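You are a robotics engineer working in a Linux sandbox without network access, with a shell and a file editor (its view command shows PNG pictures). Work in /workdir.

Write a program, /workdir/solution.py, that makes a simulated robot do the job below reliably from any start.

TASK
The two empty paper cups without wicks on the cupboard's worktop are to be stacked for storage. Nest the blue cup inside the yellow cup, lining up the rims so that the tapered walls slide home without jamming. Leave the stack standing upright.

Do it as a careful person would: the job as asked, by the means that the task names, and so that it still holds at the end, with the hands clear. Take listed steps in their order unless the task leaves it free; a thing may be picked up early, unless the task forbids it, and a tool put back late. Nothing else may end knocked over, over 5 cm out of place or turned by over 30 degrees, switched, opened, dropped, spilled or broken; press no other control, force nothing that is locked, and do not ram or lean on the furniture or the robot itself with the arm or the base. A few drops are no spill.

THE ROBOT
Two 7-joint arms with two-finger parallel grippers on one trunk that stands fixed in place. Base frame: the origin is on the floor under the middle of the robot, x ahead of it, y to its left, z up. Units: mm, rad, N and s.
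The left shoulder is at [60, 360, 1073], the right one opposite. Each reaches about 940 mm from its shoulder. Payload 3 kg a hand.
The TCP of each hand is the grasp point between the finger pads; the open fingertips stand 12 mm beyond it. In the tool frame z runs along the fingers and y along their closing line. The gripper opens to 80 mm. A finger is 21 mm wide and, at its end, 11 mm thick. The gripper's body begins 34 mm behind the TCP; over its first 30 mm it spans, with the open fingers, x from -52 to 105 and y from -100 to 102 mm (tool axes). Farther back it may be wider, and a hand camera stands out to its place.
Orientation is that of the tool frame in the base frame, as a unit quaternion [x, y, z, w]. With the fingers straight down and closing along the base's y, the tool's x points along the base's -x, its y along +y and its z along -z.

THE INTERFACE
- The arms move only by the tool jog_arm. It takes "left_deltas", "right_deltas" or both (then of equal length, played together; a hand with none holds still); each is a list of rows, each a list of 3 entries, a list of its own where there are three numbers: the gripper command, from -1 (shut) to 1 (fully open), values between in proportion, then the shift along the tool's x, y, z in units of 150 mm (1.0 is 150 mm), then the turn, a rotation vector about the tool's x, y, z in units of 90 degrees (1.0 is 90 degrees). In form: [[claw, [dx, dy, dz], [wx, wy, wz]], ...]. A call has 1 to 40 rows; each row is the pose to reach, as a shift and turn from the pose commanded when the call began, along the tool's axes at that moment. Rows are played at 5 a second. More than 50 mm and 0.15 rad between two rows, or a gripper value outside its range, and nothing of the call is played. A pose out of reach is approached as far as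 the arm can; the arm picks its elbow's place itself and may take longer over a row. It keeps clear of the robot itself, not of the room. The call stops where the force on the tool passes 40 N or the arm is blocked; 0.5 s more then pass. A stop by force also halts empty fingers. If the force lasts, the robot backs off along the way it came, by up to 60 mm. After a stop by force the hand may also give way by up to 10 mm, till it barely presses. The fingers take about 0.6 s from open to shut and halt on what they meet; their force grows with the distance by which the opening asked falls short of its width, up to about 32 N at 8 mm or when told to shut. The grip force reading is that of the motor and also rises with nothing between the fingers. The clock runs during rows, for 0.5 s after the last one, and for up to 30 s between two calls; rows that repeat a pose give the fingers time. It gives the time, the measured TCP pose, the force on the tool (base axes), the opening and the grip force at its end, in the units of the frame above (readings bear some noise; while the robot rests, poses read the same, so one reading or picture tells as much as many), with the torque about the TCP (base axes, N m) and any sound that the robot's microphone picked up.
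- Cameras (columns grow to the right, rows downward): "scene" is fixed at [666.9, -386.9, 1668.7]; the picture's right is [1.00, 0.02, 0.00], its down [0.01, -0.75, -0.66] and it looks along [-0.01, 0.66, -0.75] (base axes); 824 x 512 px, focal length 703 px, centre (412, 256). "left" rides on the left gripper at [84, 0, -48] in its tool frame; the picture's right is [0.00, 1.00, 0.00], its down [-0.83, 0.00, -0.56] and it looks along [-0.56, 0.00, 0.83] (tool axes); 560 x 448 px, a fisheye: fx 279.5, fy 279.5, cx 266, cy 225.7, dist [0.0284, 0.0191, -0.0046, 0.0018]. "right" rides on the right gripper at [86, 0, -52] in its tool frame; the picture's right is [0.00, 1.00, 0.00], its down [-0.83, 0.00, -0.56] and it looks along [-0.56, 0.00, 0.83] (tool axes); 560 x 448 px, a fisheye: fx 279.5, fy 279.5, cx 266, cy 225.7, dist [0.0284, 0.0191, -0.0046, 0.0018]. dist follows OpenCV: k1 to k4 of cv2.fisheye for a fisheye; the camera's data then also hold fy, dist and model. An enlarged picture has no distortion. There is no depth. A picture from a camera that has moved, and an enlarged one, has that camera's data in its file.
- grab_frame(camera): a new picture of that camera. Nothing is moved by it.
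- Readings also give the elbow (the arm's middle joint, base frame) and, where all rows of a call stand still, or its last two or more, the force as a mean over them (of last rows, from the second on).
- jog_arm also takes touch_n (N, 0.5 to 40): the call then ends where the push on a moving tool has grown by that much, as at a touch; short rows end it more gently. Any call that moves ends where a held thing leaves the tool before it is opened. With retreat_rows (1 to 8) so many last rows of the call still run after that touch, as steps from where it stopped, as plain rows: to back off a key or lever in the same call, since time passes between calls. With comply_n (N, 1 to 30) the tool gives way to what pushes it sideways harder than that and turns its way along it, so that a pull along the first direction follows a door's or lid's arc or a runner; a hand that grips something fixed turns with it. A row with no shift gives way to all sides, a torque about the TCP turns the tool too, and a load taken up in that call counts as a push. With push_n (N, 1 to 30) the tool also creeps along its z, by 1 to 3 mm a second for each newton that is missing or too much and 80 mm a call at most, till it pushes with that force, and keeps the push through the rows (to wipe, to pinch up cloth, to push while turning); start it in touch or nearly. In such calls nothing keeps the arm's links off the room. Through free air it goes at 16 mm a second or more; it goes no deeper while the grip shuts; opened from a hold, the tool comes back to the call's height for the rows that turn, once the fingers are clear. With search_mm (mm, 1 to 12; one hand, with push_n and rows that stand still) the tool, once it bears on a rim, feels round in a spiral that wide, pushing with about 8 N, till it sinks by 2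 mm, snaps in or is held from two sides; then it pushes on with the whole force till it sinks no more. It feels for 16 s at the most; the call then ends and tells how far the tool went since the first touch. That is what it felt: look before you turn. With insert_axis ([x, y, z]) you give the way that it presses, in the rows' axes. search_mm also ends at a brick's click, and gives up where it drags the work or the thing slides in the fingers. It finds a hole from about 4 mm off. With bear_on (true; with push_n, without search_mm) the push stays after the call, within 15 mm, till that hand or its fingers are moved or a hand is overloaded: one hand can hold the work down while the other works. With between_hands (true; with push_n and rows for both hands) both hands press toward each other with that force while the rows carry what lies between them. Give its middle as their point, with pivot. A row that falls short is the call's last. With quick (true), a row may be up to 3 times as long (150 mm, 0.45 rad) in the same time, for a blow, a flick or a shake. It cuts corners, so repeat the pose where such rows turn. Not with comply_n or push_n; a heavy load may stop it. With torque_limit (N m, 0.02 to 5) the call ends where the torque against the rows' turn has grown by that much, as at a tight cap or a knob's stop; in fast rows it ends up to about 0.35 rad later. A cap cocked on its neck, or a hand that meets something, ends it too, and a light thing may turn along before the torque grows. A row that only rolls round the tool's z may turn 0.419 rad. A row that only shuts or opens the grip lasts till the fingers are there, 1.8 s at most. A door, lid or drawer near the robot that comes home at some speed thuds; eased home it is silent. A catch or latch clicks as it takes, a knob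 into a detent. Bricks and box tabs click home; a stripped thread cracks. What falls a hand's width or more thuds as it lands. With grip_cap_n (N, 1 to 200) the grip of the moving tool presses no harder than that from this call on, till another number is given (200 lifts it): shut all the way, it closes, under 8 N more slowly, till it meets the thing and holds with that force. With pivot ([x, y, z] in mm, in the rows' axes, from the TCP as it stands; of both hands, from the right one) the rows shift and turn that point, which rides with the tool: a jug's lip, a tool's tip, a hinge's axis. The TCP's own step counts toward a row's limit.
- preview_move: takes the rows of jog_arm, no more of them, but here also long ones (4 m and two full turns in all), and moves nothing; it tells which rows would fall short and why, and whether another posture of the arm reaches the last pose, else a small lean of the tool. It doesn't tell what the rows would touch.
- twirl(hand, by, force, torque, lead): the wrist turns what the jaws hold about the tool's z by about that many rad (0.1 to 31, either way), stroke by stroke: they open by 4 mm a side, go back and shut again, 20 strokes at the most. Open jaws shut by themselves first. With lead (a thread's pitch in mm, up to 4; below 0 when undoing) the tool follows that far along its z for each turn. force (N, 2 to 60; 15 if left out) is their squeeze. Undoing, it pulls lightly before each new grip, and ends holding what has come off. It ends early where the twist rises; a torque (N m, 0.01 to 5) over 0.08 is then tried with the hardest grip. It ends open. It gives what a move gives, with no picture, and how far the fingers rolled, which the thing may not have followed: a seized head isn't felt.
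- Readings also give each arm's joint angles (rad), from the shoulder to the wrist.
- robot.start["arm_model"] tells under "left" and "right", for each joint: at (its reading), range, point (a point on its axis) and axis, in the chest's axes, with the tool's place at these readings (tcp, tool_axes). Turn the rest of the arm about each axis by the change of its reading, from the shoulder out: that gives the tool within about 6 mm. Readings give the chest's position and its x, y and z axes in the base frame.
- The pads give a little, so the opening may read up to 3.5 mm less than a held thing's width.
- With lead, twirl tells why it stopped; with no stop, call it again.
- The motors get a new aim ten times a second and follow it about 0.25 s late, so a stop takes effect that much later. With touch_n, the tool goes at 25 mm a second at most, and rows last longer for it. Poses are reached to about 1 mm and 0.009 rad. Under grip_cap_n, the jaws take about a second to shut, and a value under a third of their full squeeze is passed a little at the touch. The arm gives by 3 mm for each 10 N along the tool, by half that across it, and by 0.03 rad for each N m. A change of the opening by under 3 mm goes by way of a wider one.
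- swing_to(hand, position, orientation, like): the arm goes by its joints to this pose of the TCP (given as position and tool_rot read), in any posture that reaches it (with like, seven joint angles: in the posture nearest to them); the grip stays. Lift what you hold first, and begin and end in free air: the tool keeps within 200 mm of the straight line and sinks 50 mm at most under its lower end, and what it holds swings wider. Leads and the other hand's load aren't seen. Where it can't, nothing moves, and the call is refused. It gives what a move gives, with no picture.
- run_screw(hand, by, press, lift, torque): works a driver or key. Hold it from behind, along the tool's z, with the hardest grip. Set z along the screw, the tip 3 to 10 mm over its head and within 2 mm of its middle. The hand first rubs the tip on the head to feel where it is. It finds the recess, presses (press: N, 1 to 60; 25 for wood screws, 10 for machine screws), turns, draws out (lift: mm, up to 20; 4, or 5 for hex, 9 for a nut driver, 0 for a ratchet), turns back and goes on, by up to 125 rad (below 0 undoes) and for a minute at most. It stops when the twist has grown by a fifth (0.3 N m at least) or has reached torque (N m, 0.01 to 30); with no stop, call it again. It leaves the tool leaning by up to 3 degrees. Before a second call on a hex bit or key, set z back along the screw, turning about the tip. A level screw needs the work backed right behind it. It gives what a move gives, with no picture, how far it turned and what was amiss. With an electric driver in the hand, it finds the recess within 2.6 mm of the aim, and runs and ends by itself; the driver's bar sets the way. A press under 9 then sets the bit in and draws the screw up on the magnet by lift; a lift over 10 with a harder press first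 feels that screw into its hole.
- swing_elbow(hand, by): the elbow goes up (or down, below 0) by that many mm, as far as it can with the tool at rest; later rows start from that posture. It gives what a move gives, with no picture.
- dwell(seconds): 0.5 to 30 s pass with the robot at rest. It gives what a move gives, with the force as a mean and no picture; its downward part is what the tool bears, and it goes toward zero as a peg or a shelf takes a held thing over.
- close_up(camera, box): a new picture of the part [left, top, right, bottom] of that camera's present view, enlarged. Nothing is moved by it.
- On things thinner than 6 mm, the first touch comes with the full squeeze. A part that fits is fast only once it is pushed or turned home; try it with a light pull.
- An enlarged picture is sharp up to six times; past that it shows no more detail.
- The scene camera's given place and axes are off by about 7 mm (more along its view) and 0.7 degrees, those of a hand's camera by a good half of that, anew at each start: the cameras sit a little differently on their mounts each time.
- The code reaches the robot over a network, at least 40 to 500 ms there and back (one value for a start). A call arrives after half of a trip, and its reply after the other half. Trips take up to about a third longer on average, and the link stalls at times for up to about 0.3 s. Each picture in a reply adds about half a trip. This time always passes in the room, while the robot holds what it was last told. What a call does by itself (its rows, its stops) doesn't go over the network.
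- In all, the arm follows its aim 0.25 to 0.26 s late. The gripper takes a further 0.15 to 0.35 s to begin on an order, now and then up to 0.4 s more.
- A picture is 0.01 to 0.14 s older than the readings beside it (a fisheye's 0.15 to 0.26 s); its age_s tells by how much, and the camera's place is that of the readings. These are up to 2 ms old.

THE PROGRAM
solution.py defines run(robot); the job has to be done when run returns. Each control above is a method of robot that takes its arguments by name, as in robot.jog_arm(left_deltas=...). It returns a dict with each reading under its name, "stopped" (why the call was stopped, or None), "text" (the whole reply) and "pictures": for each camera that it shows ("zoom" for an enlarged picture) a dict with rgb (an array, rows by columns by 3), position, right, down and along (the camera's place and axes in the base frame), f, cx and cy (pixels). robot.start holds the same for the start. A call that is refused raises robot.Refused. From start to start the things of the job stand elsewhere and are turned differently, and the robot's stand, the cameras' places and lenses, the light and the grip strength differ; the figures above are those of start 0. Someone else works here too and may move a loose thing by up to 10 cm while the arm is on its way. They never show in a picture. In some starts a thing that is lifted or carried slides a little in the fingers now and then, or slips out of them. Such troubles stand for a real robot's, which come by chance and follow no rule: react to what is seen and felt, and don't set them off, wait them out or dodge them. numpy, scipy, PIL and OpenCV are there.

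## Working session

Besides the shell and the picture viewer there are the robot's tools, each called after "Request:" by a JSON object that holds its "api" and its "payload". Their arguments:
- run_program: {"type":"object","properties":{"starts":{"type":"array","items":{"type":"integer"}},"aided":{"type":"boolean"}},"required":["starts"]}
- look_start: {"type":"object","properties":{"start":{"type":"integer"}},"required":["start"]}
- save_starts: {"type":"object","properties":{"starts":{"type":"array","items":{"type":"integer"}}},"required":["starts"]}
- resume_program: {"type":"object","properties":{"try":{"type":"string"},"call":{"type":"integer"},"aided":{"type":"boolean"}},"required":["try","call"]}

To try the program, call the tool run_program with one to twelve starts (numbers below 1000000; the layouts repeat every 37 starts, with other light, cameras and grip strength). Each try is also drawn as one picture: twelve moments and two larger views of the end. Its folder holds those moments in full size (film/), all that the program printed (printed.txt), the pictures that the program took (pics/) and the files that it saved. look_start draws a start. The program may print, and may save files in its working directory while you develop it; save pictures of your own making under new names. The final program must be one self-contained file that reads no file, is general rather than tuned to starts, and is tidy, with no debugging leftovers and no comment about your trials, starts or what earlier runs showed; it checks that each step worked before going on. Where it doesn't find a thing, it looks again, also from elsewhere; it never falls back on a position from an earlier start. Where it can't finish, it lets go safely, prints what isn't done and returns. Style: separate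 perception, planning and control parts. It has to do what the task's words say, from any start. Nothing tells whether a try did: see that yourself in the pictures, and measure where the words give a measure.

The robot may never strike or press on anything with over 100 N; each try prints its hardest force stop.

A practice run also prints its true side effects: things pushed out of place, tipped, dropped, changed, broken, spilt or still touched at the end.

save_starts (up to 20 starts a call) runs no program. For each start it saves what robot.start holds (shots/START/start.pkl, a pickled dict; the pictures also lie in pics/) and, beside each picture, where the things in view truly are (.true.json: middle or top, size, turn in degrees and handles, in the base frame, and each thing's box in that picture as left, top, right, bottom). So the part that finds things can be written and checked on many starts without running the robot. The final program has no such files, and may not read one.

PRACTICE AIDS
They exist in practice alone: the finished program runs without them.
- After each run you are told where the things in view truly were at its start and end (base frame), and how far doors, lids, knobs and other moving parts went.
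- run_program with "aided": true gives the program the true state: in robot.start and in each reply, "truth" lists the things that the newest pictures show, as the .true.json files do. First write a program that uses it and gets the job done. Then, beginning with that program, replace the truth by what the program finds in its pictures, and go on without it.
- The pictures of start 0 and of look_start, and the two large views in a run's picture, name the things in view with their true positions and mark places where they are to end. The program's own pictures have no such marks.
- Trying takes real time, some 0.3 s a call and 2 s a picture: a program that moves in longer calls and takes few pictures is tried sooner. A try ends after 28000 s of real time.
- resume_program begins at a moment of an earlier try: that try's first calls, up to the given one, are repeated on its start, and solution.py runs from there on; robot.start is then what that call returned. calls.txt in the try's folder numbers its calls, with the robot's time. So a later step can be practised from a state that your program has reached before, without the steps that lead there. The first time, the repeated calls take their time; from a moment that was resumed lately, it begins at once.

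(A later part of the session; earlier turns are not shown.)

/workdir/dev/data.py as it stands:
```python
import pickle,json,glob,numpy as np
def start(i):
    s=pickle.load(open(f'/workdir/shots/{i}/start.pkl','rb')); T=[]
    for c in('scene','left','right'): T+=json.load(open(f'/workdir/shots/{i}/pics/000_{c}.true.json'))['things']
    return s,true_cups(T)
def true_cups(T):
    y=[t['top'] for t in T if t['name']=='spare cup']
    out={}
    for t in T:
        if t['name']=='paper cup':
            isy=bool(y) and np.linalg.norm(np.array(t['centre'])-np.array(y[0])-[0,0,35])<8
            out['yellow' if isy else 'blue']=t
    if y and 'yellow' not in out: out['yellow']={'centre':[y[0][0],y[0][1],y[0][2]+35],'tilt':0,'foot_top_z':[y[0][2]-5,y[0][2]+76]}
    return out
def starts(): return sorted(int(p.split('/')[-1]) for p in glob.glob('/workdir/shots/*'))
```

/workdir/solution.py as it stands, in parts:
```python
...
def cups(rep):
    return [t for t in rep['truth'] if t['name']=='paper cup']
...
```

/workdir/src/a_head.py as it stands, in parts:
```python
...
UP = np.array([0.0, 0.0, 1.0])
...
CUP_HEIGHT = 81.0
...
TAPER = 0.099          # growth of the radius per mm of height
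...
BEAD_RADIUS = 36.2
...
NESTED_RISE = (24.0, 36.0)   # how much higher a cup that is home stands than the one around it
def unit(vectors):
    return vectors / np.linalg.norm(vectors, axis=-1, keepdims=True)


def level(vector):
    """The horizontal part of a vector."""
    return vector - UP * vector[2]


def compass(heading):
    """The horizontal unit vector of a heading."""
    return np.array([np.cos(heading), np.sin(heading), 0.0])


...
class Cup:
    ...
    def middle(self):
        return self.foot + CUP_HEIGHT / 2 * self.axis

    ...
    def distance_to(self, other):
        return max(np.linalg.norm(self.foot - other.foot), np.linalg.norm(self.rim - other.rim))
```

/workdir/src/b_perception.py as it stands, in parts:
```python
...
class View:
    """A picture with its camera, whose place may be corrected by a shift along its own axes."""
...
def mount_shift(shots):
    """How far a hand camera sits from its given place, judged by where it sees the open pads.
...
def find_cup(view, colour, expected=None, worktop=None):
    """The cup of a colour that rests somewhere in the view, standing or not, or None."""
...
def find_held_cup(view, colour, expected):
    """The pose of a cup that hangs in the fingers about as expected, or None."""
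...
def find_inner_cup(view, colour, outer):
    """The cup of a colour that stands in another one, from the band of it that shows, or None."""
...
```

```bash
cd /workdir; cat > src/c_planning.py <<'E'

# ------------------------------------------------------------------------------- planning

SHOULDERS = {"left": np.array([60.0, 360.0, 1073.0]), "right": np.array([60.0, -360.0, 1073.0])}
EASY_STRETCH, FULL_STRETCH = 660.0, 714.0   # from the shoulder to the wrist
PINCH_RADIUS = 32.0    # from the cup's axis to the middle of the pinched wall
PINCH_DEPTH = 6.0      # from the rim down to the TCP
CARRY_RISE = CUP_HEIGHT + 25.0
BEST_LEAN = np.radians(15)   # gives the hand camera a good view of the coloured wall


@dataclass
class Pose:
    """A pose of the tool; the columns of axes are its x, y and z."""
    position: np.ndarray
    axes: np.ndarray

    def shifted(self, shift):
        return Pose(self.position + shift, self.axes)

    def to_base(self, cup):
        return Cup(self.position + self.axes @ cup.foot, self.axes @ cup.axis, cup.score)

    def to_tool(self, cup):
        return Cup((cup.foot - self.position) @ self.axes, cup.axis @ self.axes, cup.score)


def tool_pose(position, heading, lean):
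    """The fingers point down, leaning toward a heading, with the camera behind them."""
    across = np.cross(UP, compass(heading))
    along = compass(heading) * np.sin(lean) - UP * np.cos(lean)
    return Pose(np.array(position, float), np.column_stack([np.cross(across, along), across, along]))


def heading_to(side, point):
    x, y, _ = point - SHOULDERS[side]
    return np.arctan2(y, x)


def park_pose(side):
    return tool_pose([360, np.sign(SHOULDERS[side][1]) * 400, 1260], 0.0, 0.0)


def search_poses(side):
    """Places from which a hand camera overlooks the worktop, low enough to pass under a shelf."""
    sign = np.sign(SHOULDERS[side][1])
    return [tool_pose([x, sign * y, 1130], 0.0, 0.0) for x, y in ((400, 120), (600, 120), (560, 400), (380, 450))]


def pinch_hold(lean, wall):
    """A cup in the tool frame, pinched by its left (1) or right (-1) wall with leaning fingers."""
    up_wall, off_wall = np.array([-np.sin(lean), 0, -np.cos(lean)]), np.array([0.0, wall, 0.0])
    axis, outward = unit(up_wall - TAPER * off_wall), unit(off_wall + TAPER * up_wall)
    return Cup(-PINCH_RADIUS * outward - (CUP_HEIGHT - PINCH_DEPTH) * axis, axis)


def pose_holding(hold, cup, ahead):
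    """The tool pose at which a hold coincides with a cup, the camera being behind it."""
    def frame(axis, forward):
        across = unit(np.cross(axis, forward))
        return np.column_stack([np.cross(across, axis), across, axis])

    axes = frame(cup.axis, ahead) @ frame(hold.axis, np.cross([0, 1, 0], hold.axis)).T
    return Pose(cup.foot - axes @ hold.foot, axes)


def drawn_back(pose, up, back=0.0):
    """A pose farther from the work, from which the hand camera still has it in view."""
    ahead = unit(np.cross(pose.axes[:, 1], UP))
    slope = np.clip(pose.axes[:, 2] @ ahead / -pose.axes[2, 2], 0, 1.2)
    return pose.shifted(up * UP - (back + up * slope) * ahead)


def beside(pose, way):
    """A pose as high as the given one, from which the held cup does not hide what was under it."""
    return drawn_back(pose, 60).shifted(-60 * UP + way * 100 * unit(level(pose.axes[:, 1])))


def stretch(side, pose):
    """The least distance from the shoulder to the wrist at a pose."""
    offset = pose.position - SHOULDERS[side]
    along = offset @ pose.axes[:, 2]
    return np.hypot(along - 207, np.linalg.norm(offset - along * pose.axes[:, 2]) - 88)


def box_points(*spans):
    grids = [np.linspace(low, high, int((high - low) / 10) + 2) for low, high in spans]
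    return np.array(list(product(*grids)))


# Points that fill the half-open hand, in the tool frame: fingers, knuckles, body and camera.
HAND = np.vstack([box_points((-11, 11), (-33, 33), (-12, 12)),
                  box_points((-11, 11), (-48, 48), (-34, -14)),
                  box_points((-28, 28), (-102, 102), (-50, -34)),
                  box_points((-52, 68), (-22, 22), (-60, -40)),
                  box_points((68, 112), (-22, 22), (-80, -38))])


def clearance(pose, cup):
    """The gap between the hand at a pose and a cup."""
    points = pose.position + HAND @ pose.axes.T - cup.middle
    along = points @ cup.axis
    off_axis = np.linalg.norm(points - np.outer(along, cup.axis), axis=1)
    return np.hypot(np.maximum(off_axis - BEAD_RADIUS, 0), np.maximum(abs(along) - CUP_HEIGHT / 2, 0)).min()


@dataclass
class Plan:
    """A way to take a cup and bring it upright to a goal."""
    side: str
    hold: Cup            # the cup in the tool frame
    ahead: np.ndarray    # the way the hand faces as it takes the cup
    cost: float

    def grasp(self, cup):
        return pose_holding(self.hold, cup, self.ahead)

    def delivery(self, foot):
        return pose_holding(self.hold, Cup(foot, UP), compass(heading_to(self.side, foot)))

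    def path(self, cup, goal):
        grasp, delivery = self.grasp(cup), self.delivery(goal)
        return [drawn_back(grasp, 70), grasp, grasp.shifted(CARRY_RISE * UP),
                delivery.shifted(CARRY_RISE * UP), delivery]


def strain(side, poses):
    """The cost of stretching the arm to some poses."""
    most = max(stretch(side, pose) for pose in poses)
    return np.inf if most > FULL_STRETCH else max(0, most - EASY_STRETCH) ** 2 / 60


def crowding(pose, cup):
    """The cost of coming close to a cup with the hand."""
    gap = clearance(pose, cup)
    return np.inf if gap < 4 else max(0, 25 - gap) ** 2 / 8


def pinch_plans(cup, goal, other):
    """The ways to take a standing cup to a goal, clear of the other cup."""
    plans = []
    for side, lean, wall in product(SHOULDERS, np.radians(range(5, 56, 5)), (1, -1)):
        for swing in np.radians(range(-90, 91, 15)):
            plan = Plan(side, pinch_hold(lean, wall), compass(heading_to(side, cup.foot) + swing),
                        30 * abs(lean - BEST_LEAN) + 6 * abs(swing))
            plan.cost += strain(side, plan.path(cup, goal))
            if plan.cost < np.inf:
                plan.cost += crowding(plan.grasp(cup), other)
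            if plan.cost < np.inf:
                plans.append(plan)
    return plans

E
cat > src/d_control.py <<'E'

# -------------------------------------------------------------------------------- control

WIDE, ASTRIDE, LOOSE, SHUT = 80.0, 44.0, 26.0, 0.0   # openings of the gripper
PINCH_FORCE = 8.0
GUARD_FORCE = 4.0
SEAT_FORCE = 2.5
ROUNDS = 12


class Setback(Exception):
    """A step did not work out; the job goes on from what is seen then."""


class Arm:
    """One arm with its gripper and hand camera."""

    def __init__(self, robot, side):
        self.robot, self.side = robot, side
        self.reading = robot.start
        self.opening = WIDE
        self.pad_shots = []
        self.camera_shift = np.zeros(3)
        self.start_view = self._view(robot.start["pictures"][side])

    def _read(self, name):
        return self.reading[f"{self.side}_{name}"]

    @property
    def pose(self):
        return Pose(np.array(self._read("position"), float), Rotation.from_quat(self._read("tool_rot")).as_matrix())

    @property
    def holding(self):
        return self.opening == SHUT and 2 < self._read("gripper_width") < 16

    def _view(self, picture):
        if self._read("gripper_width") > WIDE - 1 and len(self.pad_shots) < 2:
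            self.pad_shots.append((picture, self.pose.position, self.pose.axes))
            self.camera_shift = mount_shift(self.pad_shots)
        return View(picture, self.camera_shift)

    def look(self):
        self.reading = self.robot.dwell(seconds=0.5)
        return self._view(self.robot.grab_frame(camera=self.side)["pictures"][self.side])

    def _offset(self, goal):
        """The shift and turn from the present pose to a goal, along the tool's axes."""
        pose = self.pose
        return (goal.position - pose.position) @ pose.axes, Rotation.from_matrix(pose.axes.T @ goal.axes).as_rotvec()

    def _rows(self, offsets):
        return {f"{self.side}_deltas": [[self.opening / 40 - 1, (shift / 150).tolist(), (turn / (np.pi / 2)).tolist()]
                                        for shift, turn in offsets]}

    def can_follow(self, poses):
        try:
            reply = self.robot.preview_move(**self._rows([self._offset(pose) for pose in poses]))
        except self.robot.Refused:
            return False
        return "every row is in reach" in reply

    def move(self, goal, step=35.0, **options):
        """Go straight to a pose, by at most a step per row; tell whether the move ran to its end."""
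        shift, turn = self._offset(goal)
        count = int(np.clip(np.ceil(max(np.linalg.norm(shift) / step, np.linalg.norm(turn) / 0.12)), 1, 40))
        shares = np.arange(1, count + 1) / count
        self.reading = self.robot.jog_arm(**self._rows([(shift * k, turn * k) for k in shares]), **options)
        return not self.reading["stopped"]

    def is_at(self, goal, tolerance=6.0):
        shift, turn = self._offset(goal)
        return np.linalg.norm(shift) < tolerance and np.linalg.norm(turn) < 0.05

    def go(self, goal, step=35.0):
        """Move to a pose and make sure of getting there, with whatever is held."""
        held = self.holding
        for _ in range(2):
            self.move(goal, step)
            if held and not self.holding:
                raise Setback("the cup slipped out of the fingers")
            if self.is_at(goal):
                return
        raise Setback(f"the {self.side} arm did not get to its pose")

    def feel(self, goal, step, force):
        """Move slowly toward a pose; tell whether something was met on the way."""
        for _ in range(3):
            before = self.pose
            if self.move(goal, step, touch_n=force):
                return False
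            if np.linalg.norm(self.pose.position - before.position) < 2.5:
                break
        return True

    def travel(self, goal):
        """Go a long way, changing height at the higher end so as to stay under the wall shelf."""
        rise = goal.position[2] - self.pose.position[2]
        if rise < -80:
            self.go(self.pose.shifted((rise + 50) * UP), step=45)
        elif rise > 80:
            self.go(goal.shifted((50 - rise) * UP), step=45)
        self.go(goal, step=45)

    def grip(self, opening):
        self.opening = opening
        for _ in range(3):
            self.move(self.pose, grip_cap_n=PINCH_FORCE)
            self.reading = self.robot.dwell(seconds=0.5)
            if self.holding or abs(self._read("gripper_width") - opening) < 2:
                return


class Job:
    """Keeps track of the two cups and works toward the stack, step by step."""

    def __init__(self, robot):
        self.robot = robot
        self.arms = {side: Arm(robot, side) for side in SHOULDERS}
        self.arm = None        # the arm at work
        self.cups = {}         # where each cup was last seen at rest
        self.worktop = None    # its height, once a cup has been seen on it from close by
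        self.shunned = []      # grasps at which the hand met something
        self.plan = None

    # Looking

    def note(self, view, colour):
        """Find a cup in a view and remember its place."""
        cup = find_cup(view, colour, self.cups.get(colour), self.worktop)
        if cup is not None:
            self.cups[colour] = cup
        return cup

    def scene_view(self):
        return View(self.robot.grab_frame(camera="scene")["pictures"]["scene"])

    def first_look(self):
        views = [arm.start_view for arm in self.arms.values()] + [View(self.robot.start["pictures"]["scene"])]
        for colour in ("blue", "yellow"):
            for view in views:
                cup = find_cup(view, colour)
                if cup is not None and (colour not in self.cups or cup.score > self.cups[colour].score + 0.1):
                    self.cups[colour] = cup

    def search(self, colour):
        """Look for a cup from one place after another."""
        last = self.cups.pop(colour, None)
        if self.arm is not None and last is not None:
            heading = heading_to(self.arm.side, last.foot)
            for swing in (0.0, 0.6, -0.6):
                spot = level(last.foot) - 150 * compass(heading + swing) + UP * min(last.foot[2] + 190, 1130)
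                pose = tool_pose(spot, heading + swing, BEST_LEAN)
                if self.arm.can_follow([pose]):
                    self.arm.travel(pose)
                    if self.note(self.arm.look(), colour):
                        return
        for side in SHOULDERS:
            self.arms[side].travel(park_pose(side))
        if self.note(self.scene_view(), colour):
            return
        for side in SHOULDERS:
            self.employ(side)
            for pose in filter(lambda pose: self.arm.can_follow([pose]), search_poses(side)):
                self.arm.travel(pose)
                if self.note(self.arm.look(), colour):
                    return
        raise Setback(f"the {colour} cup was not found")

    # Taking a cup

    def employ(self, side):
        """Put one arm to work and the other out of its way."""
        if self.arm is not self.arms[side]:
            other = "left" if side == "right" else "right"
            if not self.arms[other].is_at(park_pose(other)):
                self.arms[other].travel(park_pose(other))
            self.arm = self.arms[side]

    def choose(self, plans, cup, goal):
        """The cheapest plan that the arm can carry out."""
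        def cost(plan):
            grasp = plan.grasp(cup)
            shunned = any(np.linalg.norm(grasp.position - pose.position) < 25 for pose in self.shunned)
            other_arm = self.arm is not None and plan.side != self.arm.side
            return plan.cost + 40 * shunned + 15 * other_arm

        for plan in sorted(plans, key=cost)[:120:3]:
            self.employ(plan.side)
            if self.arm.can_follow(plan.path(cup, goal)):
                return plan
        raise Setback("no grasp is within reach")

    def watch(self, colour):
        """Look at the cup to be taken; tell how far it is from where it was thought to be."""
        before = self.cups[colour]
        view = self.arm.look()
        cup = self.note(view, colour)
        return np.inf if cup is None else cup.distance_to(before)

    def take(self, colour, other, goal):
        """Pinch a standing cup that is to go to a goal."""
        for _ in range(6):
            cup = self.cups[colour]
            if not cup.upright:
                raise Setback(f"the {colour} cup has fallen over")
            self.plan = self.choose(pinch_plans(cup, goal, self.cups[other]), cup, goal)
            self.arm.travel(drawn_back(self.plan.grasp(cup), 70, 10))
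            moved = self.watch(colour)
            if moved == np.inf:
                self.search(colour)
            if moved > 30:
                continue
            self.arm.opening = ASTRIDE
            if self.reach_over_wall(colour):
                self.arm.grip(SHUT)
                if not self.arm.holding:
                    raise Setback(f"the fingers missed the {colour} cup")
                return
        raise Setback(f"the {colour} cup was never where it had been seen")

    def reach_over_wall(self, colour):
        """Lower the fingers astride the cup's wall; tell whether the cup is still there."""
        for _ in range(3):
            grasp = self.plan.grasp(self.cups[colour])
            self.arm.go(grasp.shifted(34 * UP), step=20)
            moved = self.watch(colour)
            if moved < 4:
                break
            if moved > 15:
                self.arm.go(self.arm.pose.shifted(35 * UP))
                return False
        cup = self.cups[colour]
        if self.worktop is None:
            self.worktop = cup.foot[2]
        grasp = self.plan.grasp(cup)
        if self.arm.feel(grasp, 5, GUARD_FORCE):
            self.shunned.append(grasp)
            raise Setback(f"the hand met something on its way down to the {colour} cup")
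        if self.watch(colour) > 6:
            self.arm.go(grasp.shifted(70 * UP), step=15)
            return False
        if not self.arm.is_at(self.plan.grasp(self.cups[colour]), 1.5):
            self.arm.feel(self.plan.grasp(self.cups[colour]), 5, GUARD_FORCE)
        return True

    # Bringing it to its place

    def check_hold(self, colour):
        """See how the cup hangs in the fingers; return the view."""
        view = self.arm.look()
        cup = find_held_cup(view, colour, self.arm.pose.to_base(self.plan.hold))
        if cup is None or not self.arm.holding:
            raise Setback(f"the {colour} cup is not in the fingers")
        self.plan.hold = self.arm.pose.to_tool(cup)
        return view

    def sight_yellow(self):
        """With the blue cup in hand, find the yellow one from beside its last place."""
        over = self.plan.delivery(self.cups["yellow"].foot + CARRY_RISE * UP)
        way = 1 if (self.arm.pose.position - over.position) @ over.axes[:, 1] > 0 else -1
        for pose in (beside(over, way), beside(over, -way), beside(over, 2 * way)):
            if self.arm.can_follow([pose]):
                self.arm.go(pose, step=25)
                yellow = self.note(self.check_hold("blue"), "yellow")
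                if yellow is not None:
                    return
        if self.note(self.scene_view(), "yellow") is None:
            del self.cups["yellow"]
            raise Setback("the yellow cup is not to be seen")

    def line_up(self):
        """Bring the blue cup's foot just over the yellow cup's opening."""
        self.sight_yellow()
        for _ in range(6):
            yellow = self.cups["yellow"]
            if not yellow.upright:
                raise Setback("the yellow cup has fallen over")
            self.arm.go(self.plan.delivery(yellow.rim + 14 * UP), step=20)
            seen = self.note(self.check_hold("blue"), "yellow")
            if seen is None:
                self.sight_yellow()
            if self.cups["yellow"].distance_to(yellow) < 4 and self.arm.is_at(self.plan.delivery(self.cups["yellow"].rim + 14 * UP), 4):
                return
        raise Setback("the cups could not be lined up")

    def seat(self):
        """Lower the blue cup into the yellow one till it rests there."""
        low, high = NESTED_RISE
        for rise, step in ((CUP_HEIGHT - 20, 5), (high + 3, 5)):
            if self.arm.feel(self.plan.delivery(self.cups["yellow"].foot + rise * UP), step, GUARD_FORCE):
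                raise Setback("the blue cup caught on the yellow one")
            self.note(self.check_hold("blue"), "yellow")
        if not self.arm.feel(self.plan.delivery(self.cups["yellow"].foot + (low - 3) * UP), 1.5, SEAT_FORCE):
            raise Setback("the blue cup did not come to rest in the yellow one")

    def let_go(self):
        self.arm.grip(LOOSE)
        self.arm.go(self.arm.pose.shifted(45 * UP), step=12)

    def set_down(self, foot):
        """Stand the held cup on the worktop."""
        self.arm.go(self.plan.delivery(foot + CARRY_RISE * UP), step=25)
        self.arm.go(self.plan.delivery(foot + 25 * UP), step=15)
        self.arm.feel(self.plan.delivery(foot - 8 * UP), 2, SEAT_FORCE)
        self.let_go()

    def is_stacked(self):
        """Whether the blue cup is seen at home in the standing yellow one."""
        view = self.arm.look()
        yellow = self.note(view, "yellow")
        blue = find_inner_cup(view, "blue", yellow) if yellow is not None and yellow.upright else None
        if blue is None:
            return False
        self.cups["blue"] = blue
        offset = blue.foot - yellow.foot
        return np.linalg.norm(level(offset)) < 4 and NESTED_RISE[0] < offset[2] < NESTED_RISE[1]

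    # The whole job

    def attempt(self):
        for colour in ("yellow", "blue"):
            if colour not in self.cups:
                self.search(colour)
        self.take("blue", "yellow", self.cups["yellow"].foot)
        self.arm.go(self.arm.pose.shifted(CARRY_RISE * UP), step=20)
        self.line_up()
        self.seat()
        self.let_go()
        self.arm.go(drawn_back(self.arm.pose, 15, 60))
        if not self.is_stacked():
            raise Setback("the blue cup is not seen at home in the yellow one")

    def withdraw(self):
        """Put back what is held and lift the hand clear of the cups."""
        if self.arm is None or self.worktop is None:
            return
        def rise():
            self.arm.go(self.arm.pose.shifted(max(0, self.worktop + CUP_HEIGHT + CARRY_RISE - self.arm.pose.position[2]) * UP), step=20)
        rise()
        if self.arm.holding:
            self.set_down(self.cups["blue"].foot)
            rise()

    def do(self):
        self.first_look()
        for _ in range(ROUNDS):
            try:
                self.attempt()
                return True
            except Setback as setback:
                print(f"Setback: {setback}.")
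                self.withdraw()
        return False


def run(robot):
    if Job(robot).do():
        print("Done: the blue cup is nested in the yellow one.")
    else:
        print("Not done: the blue cup is not nested in the yellow one.")
E
cat > dev/hooks.py <<'E'


# ---- development hooks
import pickle as _pk, builtins as _b
def _log(*a): _b.print(*a,file=open('log.txt','a'))
class _Rec:
    def __init__(s,r): s._r=r; s.start=r.start; s.Refused=r.Refused; s.n=0; s.last=r.start
    def __getattr__(s,name):
        f=getattr(s._r,name)
        def g(**kw):
            import inspect
            rep=f(**kw); st=[x.function for x in inspect.stack()[1:7] if x.function not in('g','run','do','<module>')][::-1]
            if name=='grab_frame':
                s.n+=1; _pk.dump({'pictures':rep['pictures'],'truth':rep.get('truth'),'side':kw['camera'],'arm':{k:v for k,v in s.last.items() if k not in('pictures','truth','text')}},open(f'v{s.n:02d}_{st[-2]}.pkl','wb'))
                _log('  pic',s.n,[(t['centre'],t['tilt'],t['yaw']) for t in rep.get('truth') or [] if t['name']=='paper cup'])
            elif name=='preview_move':
                if 'every row is in reach' not in rep: _log('  preview',rep['text'][:200])
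            else:
                s.last=rep
                if name=='jog_arm':
                    sd='left' if 'left_deltas' in kw else 'right'
                    _log(rep['time'],'>'.join(st),sd[0],rep[sd+'_position'],'F',rep[sd+'_force'],'w',rep[sd+'_gripper_width'],rep[sd+'_gripper_force'],(rep['stopped'] or '')[:90],rep.get('sound',''))
            return rep
        return g
def _wrap(name):
    f=globals()[name]
    def g(view,colour,*a):
        c=f(view,colour,*a); _log('   ',name,colour,None if c is None else (c.middle.round(1).tolist(),round(float(np.degrees(c.tilt)),1),round(float(c.score),2))); return c
    globals()[name]=g
for _n in('find_cup','find_held_cup','find_inner_cup'): _wrap(_n)
_choose=Job.choose
def _ch(s,plans,cup,goal):
    p=_choose(s,plans,cup,goal); _log('PLAN',p.side,'lean',round(float(np.degrees(np.arctan2(-p.hold.axis[0],-p.hold.axis[2])))),'wall',-np.sign(p.hold.foot[1]),'ahead',p.ahead.round(2),'cost',round(p.cost,1)); return p
Job.choose=_ch
def print(*a): _log('**',*a); _b.print(*a)
_run=run
def run(robot): _run(_Rec(robot))
E
cat > dev/build.sh <<'E'
#!/bin/bash
cd /workdir; cat src/a_head.py src/b_perception.py src/c_planning.py src/d_control.py > solution.py
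for h in "$@"; do cat dev/$h.py >> solution.py; done
python3 -c "import ast;ast.parse(open('solution.py').read())"
E
chmod +x dev/build.sh; dev/build.sh hooks
cat > dev/t_plan.py <<'E'
import sys,numpy,time; numpy.set_printoptions(suppress=True,linewidth=160); sys.path.insert(0,'dev')
exec(''.join(open('src/'+f).read() for f in('a_head.py','b_perception.py','c_planning.py')))
from data import *
if __name__=='__main__':
  for i in starts():
    s,T=start(i); b,y=[Cup(np.array(T[c]['centre'][:2]+[910.]),UP) for c in('blue','yellow')]
    t0=time.time(); P=sorted(pinch_plans(b,y.foot,y),key=lambda p:p.cost); p=P[0]
    print(i,len(P),round(time.time()-t0,2),p.side,'lean',round(float(np.degrees(np.arctan2(-p.hold.axis[0],-p.hold.axis[2])))),'wall',-np.sign(p.hold.foot[1]),'swing',round(np.degrees(np.arctan2(p.ahead[1],p.ahead[0])-heading_to(p.side,b.foot))),'cost',round(p.cost,1),'clear',clearance(p.grasp(b),y).round(),(p.grasp(b).position-b.rim).round())
E
python3 dev/t_plan.py
```

```text
0 505 1.06 left lean 15 wall 1.0 swing 0 cost 0.0 clear 51.0 [16. 28. -6.]
1 324 0.8 left lean 25 wall 1.0 swing 0 cost 5.2 clear 279.0 [ 9. 31. -6.]
2 114 0.4 left lean 40 wall -1.0 swing 0 cost 14.1 clear 85.0 [-10. -30.  -6.]
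3 349 0.9 right lean 15 wall 1.0 swing 0 cost 0.0 clear 69.0 [-15.  28.  -6.]
4 138 0.74 left lean 30 wall -1.0 swing -15 cost 9.6 clear 262.0 [-15. -28.  -6.]
5 402 0.98 left lean 15 wall 1.0 swing 0 cost 0.0 clear 123.0 [11. 30. -6.]
6 226 0.88 left lean 15 wall 1.0 swing 0 cost 2.0 clear 40.0 [10. 30. -6.]
7 217 0.84 left lean 20 wall 1.0 swing 0 cost 2.6 clear 90.0 [ 6. 31. -6.]
8 278 0.87 right lean 35 wall -1.0 swing 0 cost 11.1 clear 70.0 [ 16. -28.  -6.]
9 286 0.89 left lean 15 wall 1.0 swing 0 cost 0.0 clear 220.0 [ 3. 32. -6.]
10 183 0.86 right lean 15 wall -1.0 swing 15 cost 1.6 clear 37.0 [  6. -31.  -6.]
11 160 0.75 right lean 25 wall -1.0 swing 0 cost 6.1 clear 42.0 [  8. -31.  -6.]
12 286 0.94 right lean 15 wall 1.0 swing 0 cost 0.0 clear 115.0 [-1. 32. -6.]
13 572 1.04 left lean 15 wall 1.0 swing 0 cost 0.0 clear 137.0 [14. 29. -6.]
14 192 0.7 right lean 40 wall 1.0 swing 15 cost 14.7 clear 133.0 [-22.  23.  -6.]
15 447 0.93 right lean 15 wall 1.0 swing 0 cost 0.0 clear 54.0 [-14.  29.  -6.]
16 286 0.7 right lean 15 wall 1.0 swing 0 cost 0.0 clear 160.0 [ 1. 32. -6.]
17 394 0.84 right lean 25 wall -1.0 swing 0 cost 5.6 clear 147.0 [ 19. -26.  -6.]
18 216 0.75 left lean 15 wall 1.0 swing 15 cost 1.7 clear 88.0 [-2. 32. -6.]
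19 286 0.71 right lean 15 wall 1.0 swing 0 cost 0.0 clear 116.0 [-2. 32. -6.]
```

Request:
{"api": "run_program", "payload": {"starts": [0,2,5,10], "aided": true}}

```text
start 0: the program ran to its end; ended at 669 s after 448 calls; force stops 0; side effects: spare cup was pushed out of place; picture: runs/014_start0/film.png
truly, at the start (base frame, mm): paper cup middle [607.0, 55.0, 950.0], turned -103.0 degrees; spare cup top [730.0, 68.0, 915.0], turned 90.0 degrees; index card middle [715.0, 230.0, 911.0], turned -91.0 degrees; index card middle [715.0, 400.0, 911.0], turned -93.0 degrees; paper cup middle [730.0, 68.0, 950.0], turned 90.0 degrees
truly, at the end (base frame, mm): paper cup middle [582.0, -1.0, 979.0], turned -91.0 degrees; spare cup top [582.0, -1.0, 915.0], turned 89.0 degrees
truly, parts that move: dial turns from 0 (shut) to 355 (open) degrees: 0 at the start, 0 to 0 on the way, 0 at the end
Setback: the blue cup is not in the fingers.
Setback: the blue cup is not in the fingers.
Setback: the blue cup is not in the fingers.
Setback: the blue cup is not in the fingers.
Setback: the blue cup is not in the fingers.
Setback: the blue cup is not in the fingers.
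Setback: the blue cup is not in the fingers.
Setback: the blue cup is not in the fingers.
Setback: the blue cup is not in the fingers.
Setback: the blue cup is not in the fingers.
Setback: the blue cup is not in the fingers.
Setback: the blue cup was not found.
Not done: the blue cup is not nested in the yellow one.

start 2: the program ran to its end; ended at 646 s after 428 calls; force stops 0; side effects: none; picture: runs/014_start2/film.png
truly, at the start (base frame, mm): paper cup middle [871.0, 85.0, 950.0], turned -76.0 degrees; spare cup top [709.0, -126.0, 915.0], turned 99.0 degrees; index card middle [742.0, 180.0, 911.0], turned -91.0 degrees; paper cup middle [709.0, -126.0, 950.0], turned 99.0 degrees; index card middle [742.0, 350.0, 911.0], turned -93.0 degrees
truly, at the end (base frame, mm): paper cup middle [866.0, 94.0, 950.0], turned 59.0 degrees; spare cup top [696.0, -120.0, 915.0], turned 98.0 degrees; box lid middle [1032.0, 40.0, 982.0], turned -86.0 degrees; gift box middle [1032.0, 40.0, 946.0], turned -86.0 degrees; index card middle [742.0, 180.0, 911.0], turned -91.0 degrees; ink pad middle [850.0, 280.0, 917.0], turned -90.0 degrees; paper cup middle [696.0, -120.0, 950.0], turned 98.0 degrees; box lid middle [1032.0, -160.0, 982.0], turned -89.0 degrees; dial middle [1030.0, 300.0, 958.0], turned to 0.0 degrees (shut 0.0, open 355.0); gift box middle [1032.0, -160.0, 946.0], turned -89.0 degrees; kitchen timer middle [1030.0, 300.0, 927.0], turned -90.0 degrees; index card middle [742.0, 350.0, 911.0], turned -93.0 degrees; rubber stamp middle [850.0, 400.0, 942.0], turned -90.0 degrees
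truly, parts that move: dial turns from 0 (shut) to 355 (open) degrees: 0 at the start, 0 to 0 on the way, 0 at the end
Setback: the blue cup is not in the fingers.
Setback: the blue cup is not in the fingers.
Setback: the blue cup is not in the fingers.
Setback: the blue cup is not in the fingers.
Setback: the blue cup is not in the fingers.
Setback: the blue cup is not in the fingers.
Setback: the blue cup is not in the fingers.
Setback: the blue cup is not in the fingers.
Setback: the blue cup is not in the fingers.
Setback: the blue cup is not in the fingers.
Setback: the blue cup is not in the fingers.
Setback: the blue cup is not in the fingers.
Not done: the blue cup is not nested in the yellow one.

start 5: the program ran to its end; ended at 513 s after 347 calls; force stops 0; side effects: none; picture: runs/014_start5/film.png
truly, at the start (base frame, mm): paper cup middle [738.0, 124.0, 950.0], turned -36.0 degrees; spare cup top [629.0, -74.0, 915.0], turned 23.0 degrees; paper cup middle [629.0, -74.0, 950.0], turned 23.0 degrees; index card middle [710.0, 339.0, 911.0], turned -91.0 degrees
truly, at the end (base frame, mm): paper cup middle [626.0, -72.0, 979.0], turned -48.0 degrees; spare cup top [626.0, -72.0, 915.0], turned 19.0 degrees; paper cup middle [626.0, -72.0, 950.0], turned 19.0 degrees; index card middle [710.0, 339.0, 911.0], turned -91.0 degrees; box lid middle [1000.0, -1.0, 982.0], turned -89.0 degrees; gift box middle [1000.0, -1.0, 946.0], turned -89.0 degrees
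truly, parts that move: dial turns from 0 (shut) to 355 (open) degrees: 0 at the start, 0 to 0 on the way, 0 at the end
Setback: the cup slipped out of the fingers.
Setback: the blue cup is not in the fingers.
Setback: the blue cup is not in the fingers.
Setback: the blue cup is not in the fingers.
Setback: the blue cup is not in the fingers.
Setback: the blue cup is not in the fingers.
Setback: the blue cup is not in the fingers.
Setback: the blue cup is not in the fingers.
Setback: the blue cup is not in the fingers.
Done: the blue cup is nested in the yellow one.

start 10: the program ran to its end; ended at 60 s after 36 calls; force stops 0; side effects: none; picture: runs/014_start10/film.png
truly, at the start (base frame, mm): paper cup middle [555.0, -400.0, 950.0], turned 76.0 degrees; spare cup top [433.0, -359.0, 915.0], turned 63.0 degrees; paper cup middle [433.0, -359.0, 950.0], turned 63.0 degrees
truly, at the end (base frame, mm): paper cup middle [434.0, -358.0, 982.0], turned 67.0 degrees; spare cup top [434.0, -358.0, 915.0], turned 63.0 degrees; paper cup middle [434.0, -358.0, 950.0], turned 63.0 degrees; index card middle [692.0, -296.0, 911.0], turned -136.0 degrees
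Done: the blue cup is nested in the yellow one.
```

```bash
cd /workdir; head -48 runs/014_start0/log.txt | tail -42 | cut -c1-190; grep -n -B8 -m1 '\*\*' runs/014_start2/log.txt | cut -c1-190
```

```text
7.2 _ch>choose>employ>travel>go>move r [357.6, -401.9, 1259.8] F [0.4, 0.7, 0.7] w 79.9 0.0  
PLAN left lean 15 wall 1.0 ahead [ 0.87 -0.49  0.  ] cost 0.0
8.6 attempt>take>travel>go>move l [503.6, 279.6, 1096.1] F [0.1, -0.7, 0.8] w 80.2 0.1  
10.3 attempt>take>travel>go>move l [601.8, 91.0, 1048.9] F [-0.4, 0.6, -0.2] w 80.2 0.0  
  pic 1 [([607.0, 55.0, 950.0], 0, -103.0), ([730.0, 68.0, 950.0], 0, 90.0)]
    find_cup blue ([607.0, 54.2, 949.4], 0.0, 0.91)
13.4 attempt>take>reach_over_wall>go>move l [624.0, 82.3, 1018.3] F [-0.1, 1.2, -0.3] w 44.1 0.1  
  pic 2 [([607.0, 55.0, 950.0], 0, -103.0), ([730.0, 68.0, 950.0], 0, 90.0)]
    find_cup blue ([607.1, 54.3, 949.3], 0.0, 0.92)
17.4 attempt>take>reach_over_wall>feel>move l [622.1, 81.6, 982.7] F [0.4, 0.4, -0.7] w 44.1 0.0  
  pic 3 [([607.0, 55.0, 950.0], 0, -103.0), ([730.0, 68.0, 950.0], 0, 90.0)]
    find_cup blue ([607.1, 54.5, 949.5], 0.0, 0.96)
23.5 attempt>take>grip>move l [622.2, 81.9, 983.0] F [-0.1, 0.8, 2.1] w 5.3 10.2  
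26.5 attempt>go>move l [621.2, 81.4, 1088.5] F [0.6, -0.4, -0.1] w 5.3 9.9  
28.3 attempt>line_up>sight_yellow>go>move l [690.4, 6.8, 1086.5] F [0.4, 0.2, 0.2] w 5.3 10.1  
  pic 4 [([678.0, -23.0, 1053.0], 0, -97.0), ([730.0, 68.0, 950.0], 0, 90.0)]
    find_held_cup blue ([678.2, -22.9, 1052.8], 0.1, 0.96)
    find_cup yellow ([729.8, 67.2, 949.5], 0.0, 0.92)
32.2 attempt>line_up>go>move l [742.0, 97.2, 1078.3] F [-0.1, 0.0, 0.1] w 5.3 9.5  
  pic 5 [([729.0, 68.0, 1046.0], 0, -97.0), ([730.0, 68.0, 950.0], 0, 90.0)]
    find_held_cup blue ([729.4, 67.2, 1045.0], 0.1, 0.96)
    find_cup yellow ([729.6, 67.1, 949.5], 0.0, 0.9)
36.4 attempt>seat>feel>move l [743.5, 97.0, 1043.4] F [0.6, -0.3, 0.6] w 5.3 9.9  
  pic 6 [([731.0, 68.0, 1011.0], 1, -97.0), ([730.0, 68.0, 950.0], 0, 90.0)]
    find_held_cup blue ([730.8, 67.4, 1011.7], 2.0, 0.76)
    find_cup yellow ([729.6, 67.3, 949.6], 0.0, 0.94)
42.5 attempt>seat>feel>move l [743.4, 96.6, 1020.5] F [-0.3, -0.7, -0.7] w 5.3 9.7  
  pic 7 [([730.0, 68.0, 988.0], 2, -97.0), ([730.0, 68.0, 951.0], 0, 91.0)]
    find_held_cup blue None
** Setback: the blue cup is not in the fingers.
47.1 withdraw>rise>go>move l [743.1, 95.8, 1096.0] F [-0.2, 0.1, 0.0] w 5.3 10.0  
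48.9 withdraw>set_down>go>move l [623.4, 81.7, 1085.6] F [-0.4, -0.4, -0.5] w 5.3 9.8  
50.8 withdraw>set_down>go>move l [623.1, 81.5, 1008.2] F [-0.1, -0.1, 0.4] w 5.3 9.9  
54.2 withdraw>set_down>feel>move l [624.8, 81.9, 984.0] F [-0.6, -0.5, -0.6] w 5.3 9.9 stopped in row 14 (left hand): the force on the tool changed by as much as was asked; the  
55.4 withdraw>set_down>feel>move l [624.9, 81.9, 983.9] F [-0.1, 0.1, 0.6] w 5.3 9.4 stopped in row 3 (left hand): the force on the tool changed by as much as was asked; the c 
56.6 withdraw>set_down>let_go>grip>move l [624.9, 81.9, 983.9] F [-0.2, 0.1, -0.4] w 26.3 0.1  
59.2 withdraw>set_down>let_go>go>move l [623.4, 82.0, 1029.7] F [-0.1, -0.4, -0.6] w 26.3 0.1  
60.6 withdraw>rise>go>move l [622.7, 82.0, 1095.2] F [-0.1, 0.3, -0.7] w 26.3 0.2  
PLAN left lean 15 wall 1.0 ahead [ 0.87 -0.49  0.  ] cost 0.0
62.8 attempt>take>travel>go>move l [597.5, 97.0, 1053.0] F [-0.3, 0.9, 0.8] w 26.3 0.1  
  pic 8 [([588.0, 0.0, 950.0], 0, -103.0), ([729.0, 68.0, 950.0], 0, 90.0)]
    find_cup blue ([588.1, -1.0, 949.2], 0.0, 0.91)
29-    find_cup yellow ([706.8, -125.0, 950.6], 0.0, 0.95)
30-37.2 attempt>seat>feel>move l [689.6, -152.2, 1046.6] F [-0.1, 0.6, 0.6] w 6.4 25.2  
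31-  pic 6 [([709.0, -127.0, 1012.0], 1, -92.0), ([709.0, -126.0, 950.0], 0, 99.0)]
32-    find_held_cup blue ([707.4, -126.0, 1011.5], 0.2, 0.68)
33-    find_cup yellow ([706.9, -125.0, 950.5], 0.0, 0.94)
34-43.6 attempt>seat>feel>move l [690.0, -150.3, 1024.4] F [-0.3, 0.1, 1.0] w 6.4 24.4  
35-  pic 7 [([709.0, -125.0, 990.0], 1, -92.0), ([709.0, -126.0, 950.0], 0, 99.0)]
36-    find_held_cup blue None
37:** Setback: the blue cup is not in the fingers.
```

```bash
cd /workdir; grep -E 'pic |\*\*|seat' runs/014_start0/log.txt | tail -42 | head -24| cut -c1-170; grep -h 'take>grip' runs/014_start*/log.txt | awk '{print $(NF-1),$NF}' | tr '\n' ';'; grep -B12 -A6 'slipped' runs/014_start5/log.txt | cut -c1-170;  grep 'seat>' runs/014_start10/log.txt | cut -c1-150; tail -8 runs/014_start10/log.txt | cut -c1-150
```

```text
  pic 61 [([669.0, -18.0, 1057.0], 0, -80.0), ([721.0, 68.0, 950.0], 0, 96.0)]
  pic 62 [([720.0, 68.0, 1046.0], 0, -80.0), ([721.0, 68.0, 950.0], 0, 96.0)]
466.9 attempt>seat>feel>move l [733.0, 97.2, 1043.8] F [-0.1, -0.8, 0.1] w 5.2 10.4  
  pic 63 [([720.0, 68.0, 1011.0], 0, -80.0), ([721.0, 68.0, 950.0], 0, 96.0)]
475.3 attempt>seat>feel>move l [734.4, 94.2, 1019.4] F [0.2, -0.1, 0.5] w 5.2 9.4  
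  pic 64 [([720.0, 66.0, 986.0], 4, -81.0), ([719.0, 67.0, 951.0], 2, 99.0)]
** Setback: the blue cup is not in the fingers.
  pic 65 [([585.0, 0.0, 950.0], 0, -92.0), ([720.0, 67.0, 950.0], 0, 99.0)]
  pic 66 [([585.0, 0.0, 950.0], 0, -92.0), ([720.0, 67.0, 950.0], 0, 99.0)]
  pic 67 [([585.0, 0.0, 950.0], 0, -92.0), ([720.0, 67.0, 950.0], 0, 99.0)]
  pic 68 [([665.0, -18.0, 1056.0], 1, -80.0), ([720.0, 67.0, 950.0], 0, 99.0)]
  pic 69 [([721.0, 66.0, 1046.0], 0, -81.0), ([720.0, 67.0, 950.0], 0, 99.0)]
522.8 attempt>seat>feel>move l [730.6, 97.1, 1044.3] F [0.4, -0.6, 0.3] w 5.0 11.4  
  pic 70 [([719.0, 68.0, 1012.0], 1, -80.0), ([720.0, 67.0, 950.0], 0, 99.0)]
531.8 attempt>seat>feel>move l [732.4, 94.9, 1019.8] F [1.0, -0.6, 0.4] w 5.0 9.0  
  pic 71 [([718.0, 67.0, 986.0], 3, -81.0), ([717.0, 68.0, 951.0], 1, 99.0)]
** Setback: the blue cup is not in the fingers.
  pic 72 [([583.0, 1.0, 950.0], 0, -93.0), ([717.0, 68.0, 950.0], 0, 99.0)]
  pic 73 [([583.0, 1.0, 950.0], 0, -93.0), ([717.0, 68.0, 950.0], 0, 99.0)]
  pic 74 [([583.0, 1.0, 950.0], 0, -93.0), ([717.0, 68.0, 950.0], 0, 99.0)]
  pic 75 [([663.0, -19.0, 1056.0], 0, -81.0), ([717.0, 68.0, 950.0], 0, 99.0)]
  pic 76 [([718.0, 68.0, 1046.0], 0, -81.0), ([717.0, 68.0, 950.0], 0, 99.0)]
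578.1 attempt>seat>feel>move l [729.0, 96.5, 1045.0] F [0.1, 0.6, 0.3] w 5.3 10.3  
  pic 77 [([717.0, 67.0, 1011.0], 0, -80.0), ([717.0, 68.0, 950.0], 0, 99.0)]
5.3 10.2;4.7 10.4;5.0 10.5;4.9 11.4;4.9 10.7;5.1 10.3;5.5 11.0;5.3 10.5;5.1 10.6;5.0 10.2;5.2 9.8;5.0 7.6;6.4 25.4;6.6 25.1;6.1 21.3;5.9 27.0;6.2 21.6;6.3 25.5;6.4 24.2;7.2 5.6;6.1 25.0;6.4 25.1;6.5 5.0;6.3 10.7;5.3 8.5;5.3 8.6;5.1 8.9;4.9 7.8;5.2 8.6;5.1 9.0;5.1 8.8;5.2 8.5;5.2 8.6;5.0 8.2;  pic 2 [([680.0, 110.0, 950.0], 0, -38.0), ([629.0, -74.0, 950.0], 0, 23.0)]
    find_cup blue ([679.3, 109.7, 950.1], 0.0, 0.93)
16.1 attempt>take>reach_over_wall>go>move l [689.9, 139.2, 1019.0] F [-1.3, 0.3, 0.0] w 44.0 0.2  
  pic 3 [([680.0, 110.0, 950.0], 0, -38.0), ([629.0, -74.0, 950.0], 0, 23.0)]
    find_cup blue ([679.6, 110.1, 950.3], 0.0, 0.94)
19.9 attempt>take>reach_over_wall>feel>move l [691.8, 138.3, 985.3] F [0.4, 0.5, -0.5] w 44.0 0.1  
  pic 4 [([680.0, 110.0, 950.0], 0, -38.0), ([629.0, -74.0, 950.0], 0, 23.0)]
    find_cup blue ([679.3, 110.1, 950.2], 0.0, 0.94)
22.6 attempt>take>reach_over_wall>feel>move l [691.8, 139.9, 984.6] F [-0.2, 0.1, -0.4] w 44.0 0.0  
26.7 attempt>take>grip>move l [691.8, 139.9, 984.6] F [0.2, -0.6, 0.9] w 5.3 8.5  
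29.7 attempt>go>move l [691.9, 139.6, 1089.8] F [-0.7, -0.3, -0.1] w 5.4 8.9  
32.3 attempt>line_up>sight_yellow>go>move l [694.2, 38.0, 1092.8] F [-0.5, 1.0, -0.2] w 0.0 27.9 stopped in row 4 (left hand): the held thing left the tool; the commanded
** Setback: the cup slipped out of the fingers.
33.1 withdraw>rise>go>move l [694.2, 38.0, 1097.0] F [0.3, 0.2, 1.1] w 0.0 27.5  
PLAN left lean 15 wall 1.0 ahead [ 0.93 -0.37  0.  ] cost 0.0
35.9 attempt>take>travel>go>move l [662.1, 150.3, 1052.6] F [-1.2, 0.4, -0.4] w 0.0 28.0  
  pic 5 [([688.0, 37.0, 950.0], 0, -40.0), ([629.0, -74.0, 950.0], 0, 23.0)]
    find_cup blue ([687.7, 36.0, 950.2], 0.0, 0.94)
PLAN left lean 15 wall 1.0 ahead [ 0.89 -0.46  0.  ] cost 0.0
39.9 attempt>seat>feel>move r [433.7, -390.7, 1045.0] F [-0.5, 1.1, 0.1] w 4.9 7.8  
46.1 attempt>seat>feel>move r [434.2, -389.4, 1023.5] F [0.5, 1.2, -0.9] w 4.9 7.7  
52.2 attempt>seat>feel>move r [434.1, -389.8, 1017.4] F [0.3, 0.6, 0.9] w 4.9 8.4 stopped in row 6 (right hand): the force on the tool changed by as m
53.6 attempt>seat>feel>move r [434.1, -390.0, 1017.3] F [0.0, 0.2, 1.2] w 4.9 7.3 stopped in row 3 (right hand): the force on the tool changed by as m
53.6 attempt>seat>feel>move r [434.1, -390.0, 1017.3] F [0.0, 0.2, 1.2] w 4.9 7.3 stopped in row 3 (right hand): the force on the tool changed by as m
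54.9 attempt>let_go>grip>move r [434.1, -389.9, 1017.2] F [0.4, 0.4, -0.3] w 26.0 0.0  
57.6 attempt>let_go>go>move r [433.4, -390.2, 1062.5] F [-0.2, -0.4, -0.4] w 26.0 0.0  
58.8 attempt>go>move r [371.8, -390.2, 1076.3] F [0.6, -0.3, -0.6] w 26.0 0.3  
  pic 8 [([434.0, -358.0, 982.0], 0, 67.0), ([434.0, -358.0, 950.0], 0, 63.0)]
    find_cup yellow ([434.8, -356.6, 950.1], 0.0, 0.95)
    find_inner_cup blue ([433.5, -357.5, 982.9], 0.0, 0.66)
** Done: the blue cup is nested in the yellow one.
```

```bash
cd /workdir; cat > dev/twist.py <<'E'

def _seat(self):
    low, high = NESTED_RISE; arm=self.arm; foot=self.cups['yellow'].foot
    def pose(rise,turn): return pose_holding(self.plan.hold, Cup(foot+rise*UP,UP), compass(heading_to(arm.side,foot)+turn))
    def rise(): return (arm.pose.to_base(self.plan.hold).foot-foot)[2]
    if arm.feel(pose(high+5,0),5,GUARD_FORCE): raise Setback('caught')
    for turn in np.radians([0,7.5,15,22.5]):
        if turn:
            arm.go(pose(high+3,turn-np.radians(7.5))); arm.go(pose(high+3,turn)); 
            T=[t for t in self.robot.grab_frame(camera=arm.side)['truth'] if t['name']=='paper cup']
            _b.print('  up',[(t['centre'][2],t['tilt']) for t in T])
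        ok=arm.move(pose(low-3,turn),1.5,touch_n=2.0); r1=rise(); f=arm._read('force')
        T=[t for t in self.robot.grab_frame(camera=arm.side)['truth'] if t['name']=='paper cup']
        _b.print('turn',round(np.degrees(turn),1),ok,'rise',round(r1,1),'F',f,[(t['centre'][2],t['tilt']) for t in T],'rel',round((T[0]['yaw']-T[-1]['yaw'])%22.5,1))
Job.seat=_seat
E
dev/build.sh hooks twist
```

```text
(no output)
```

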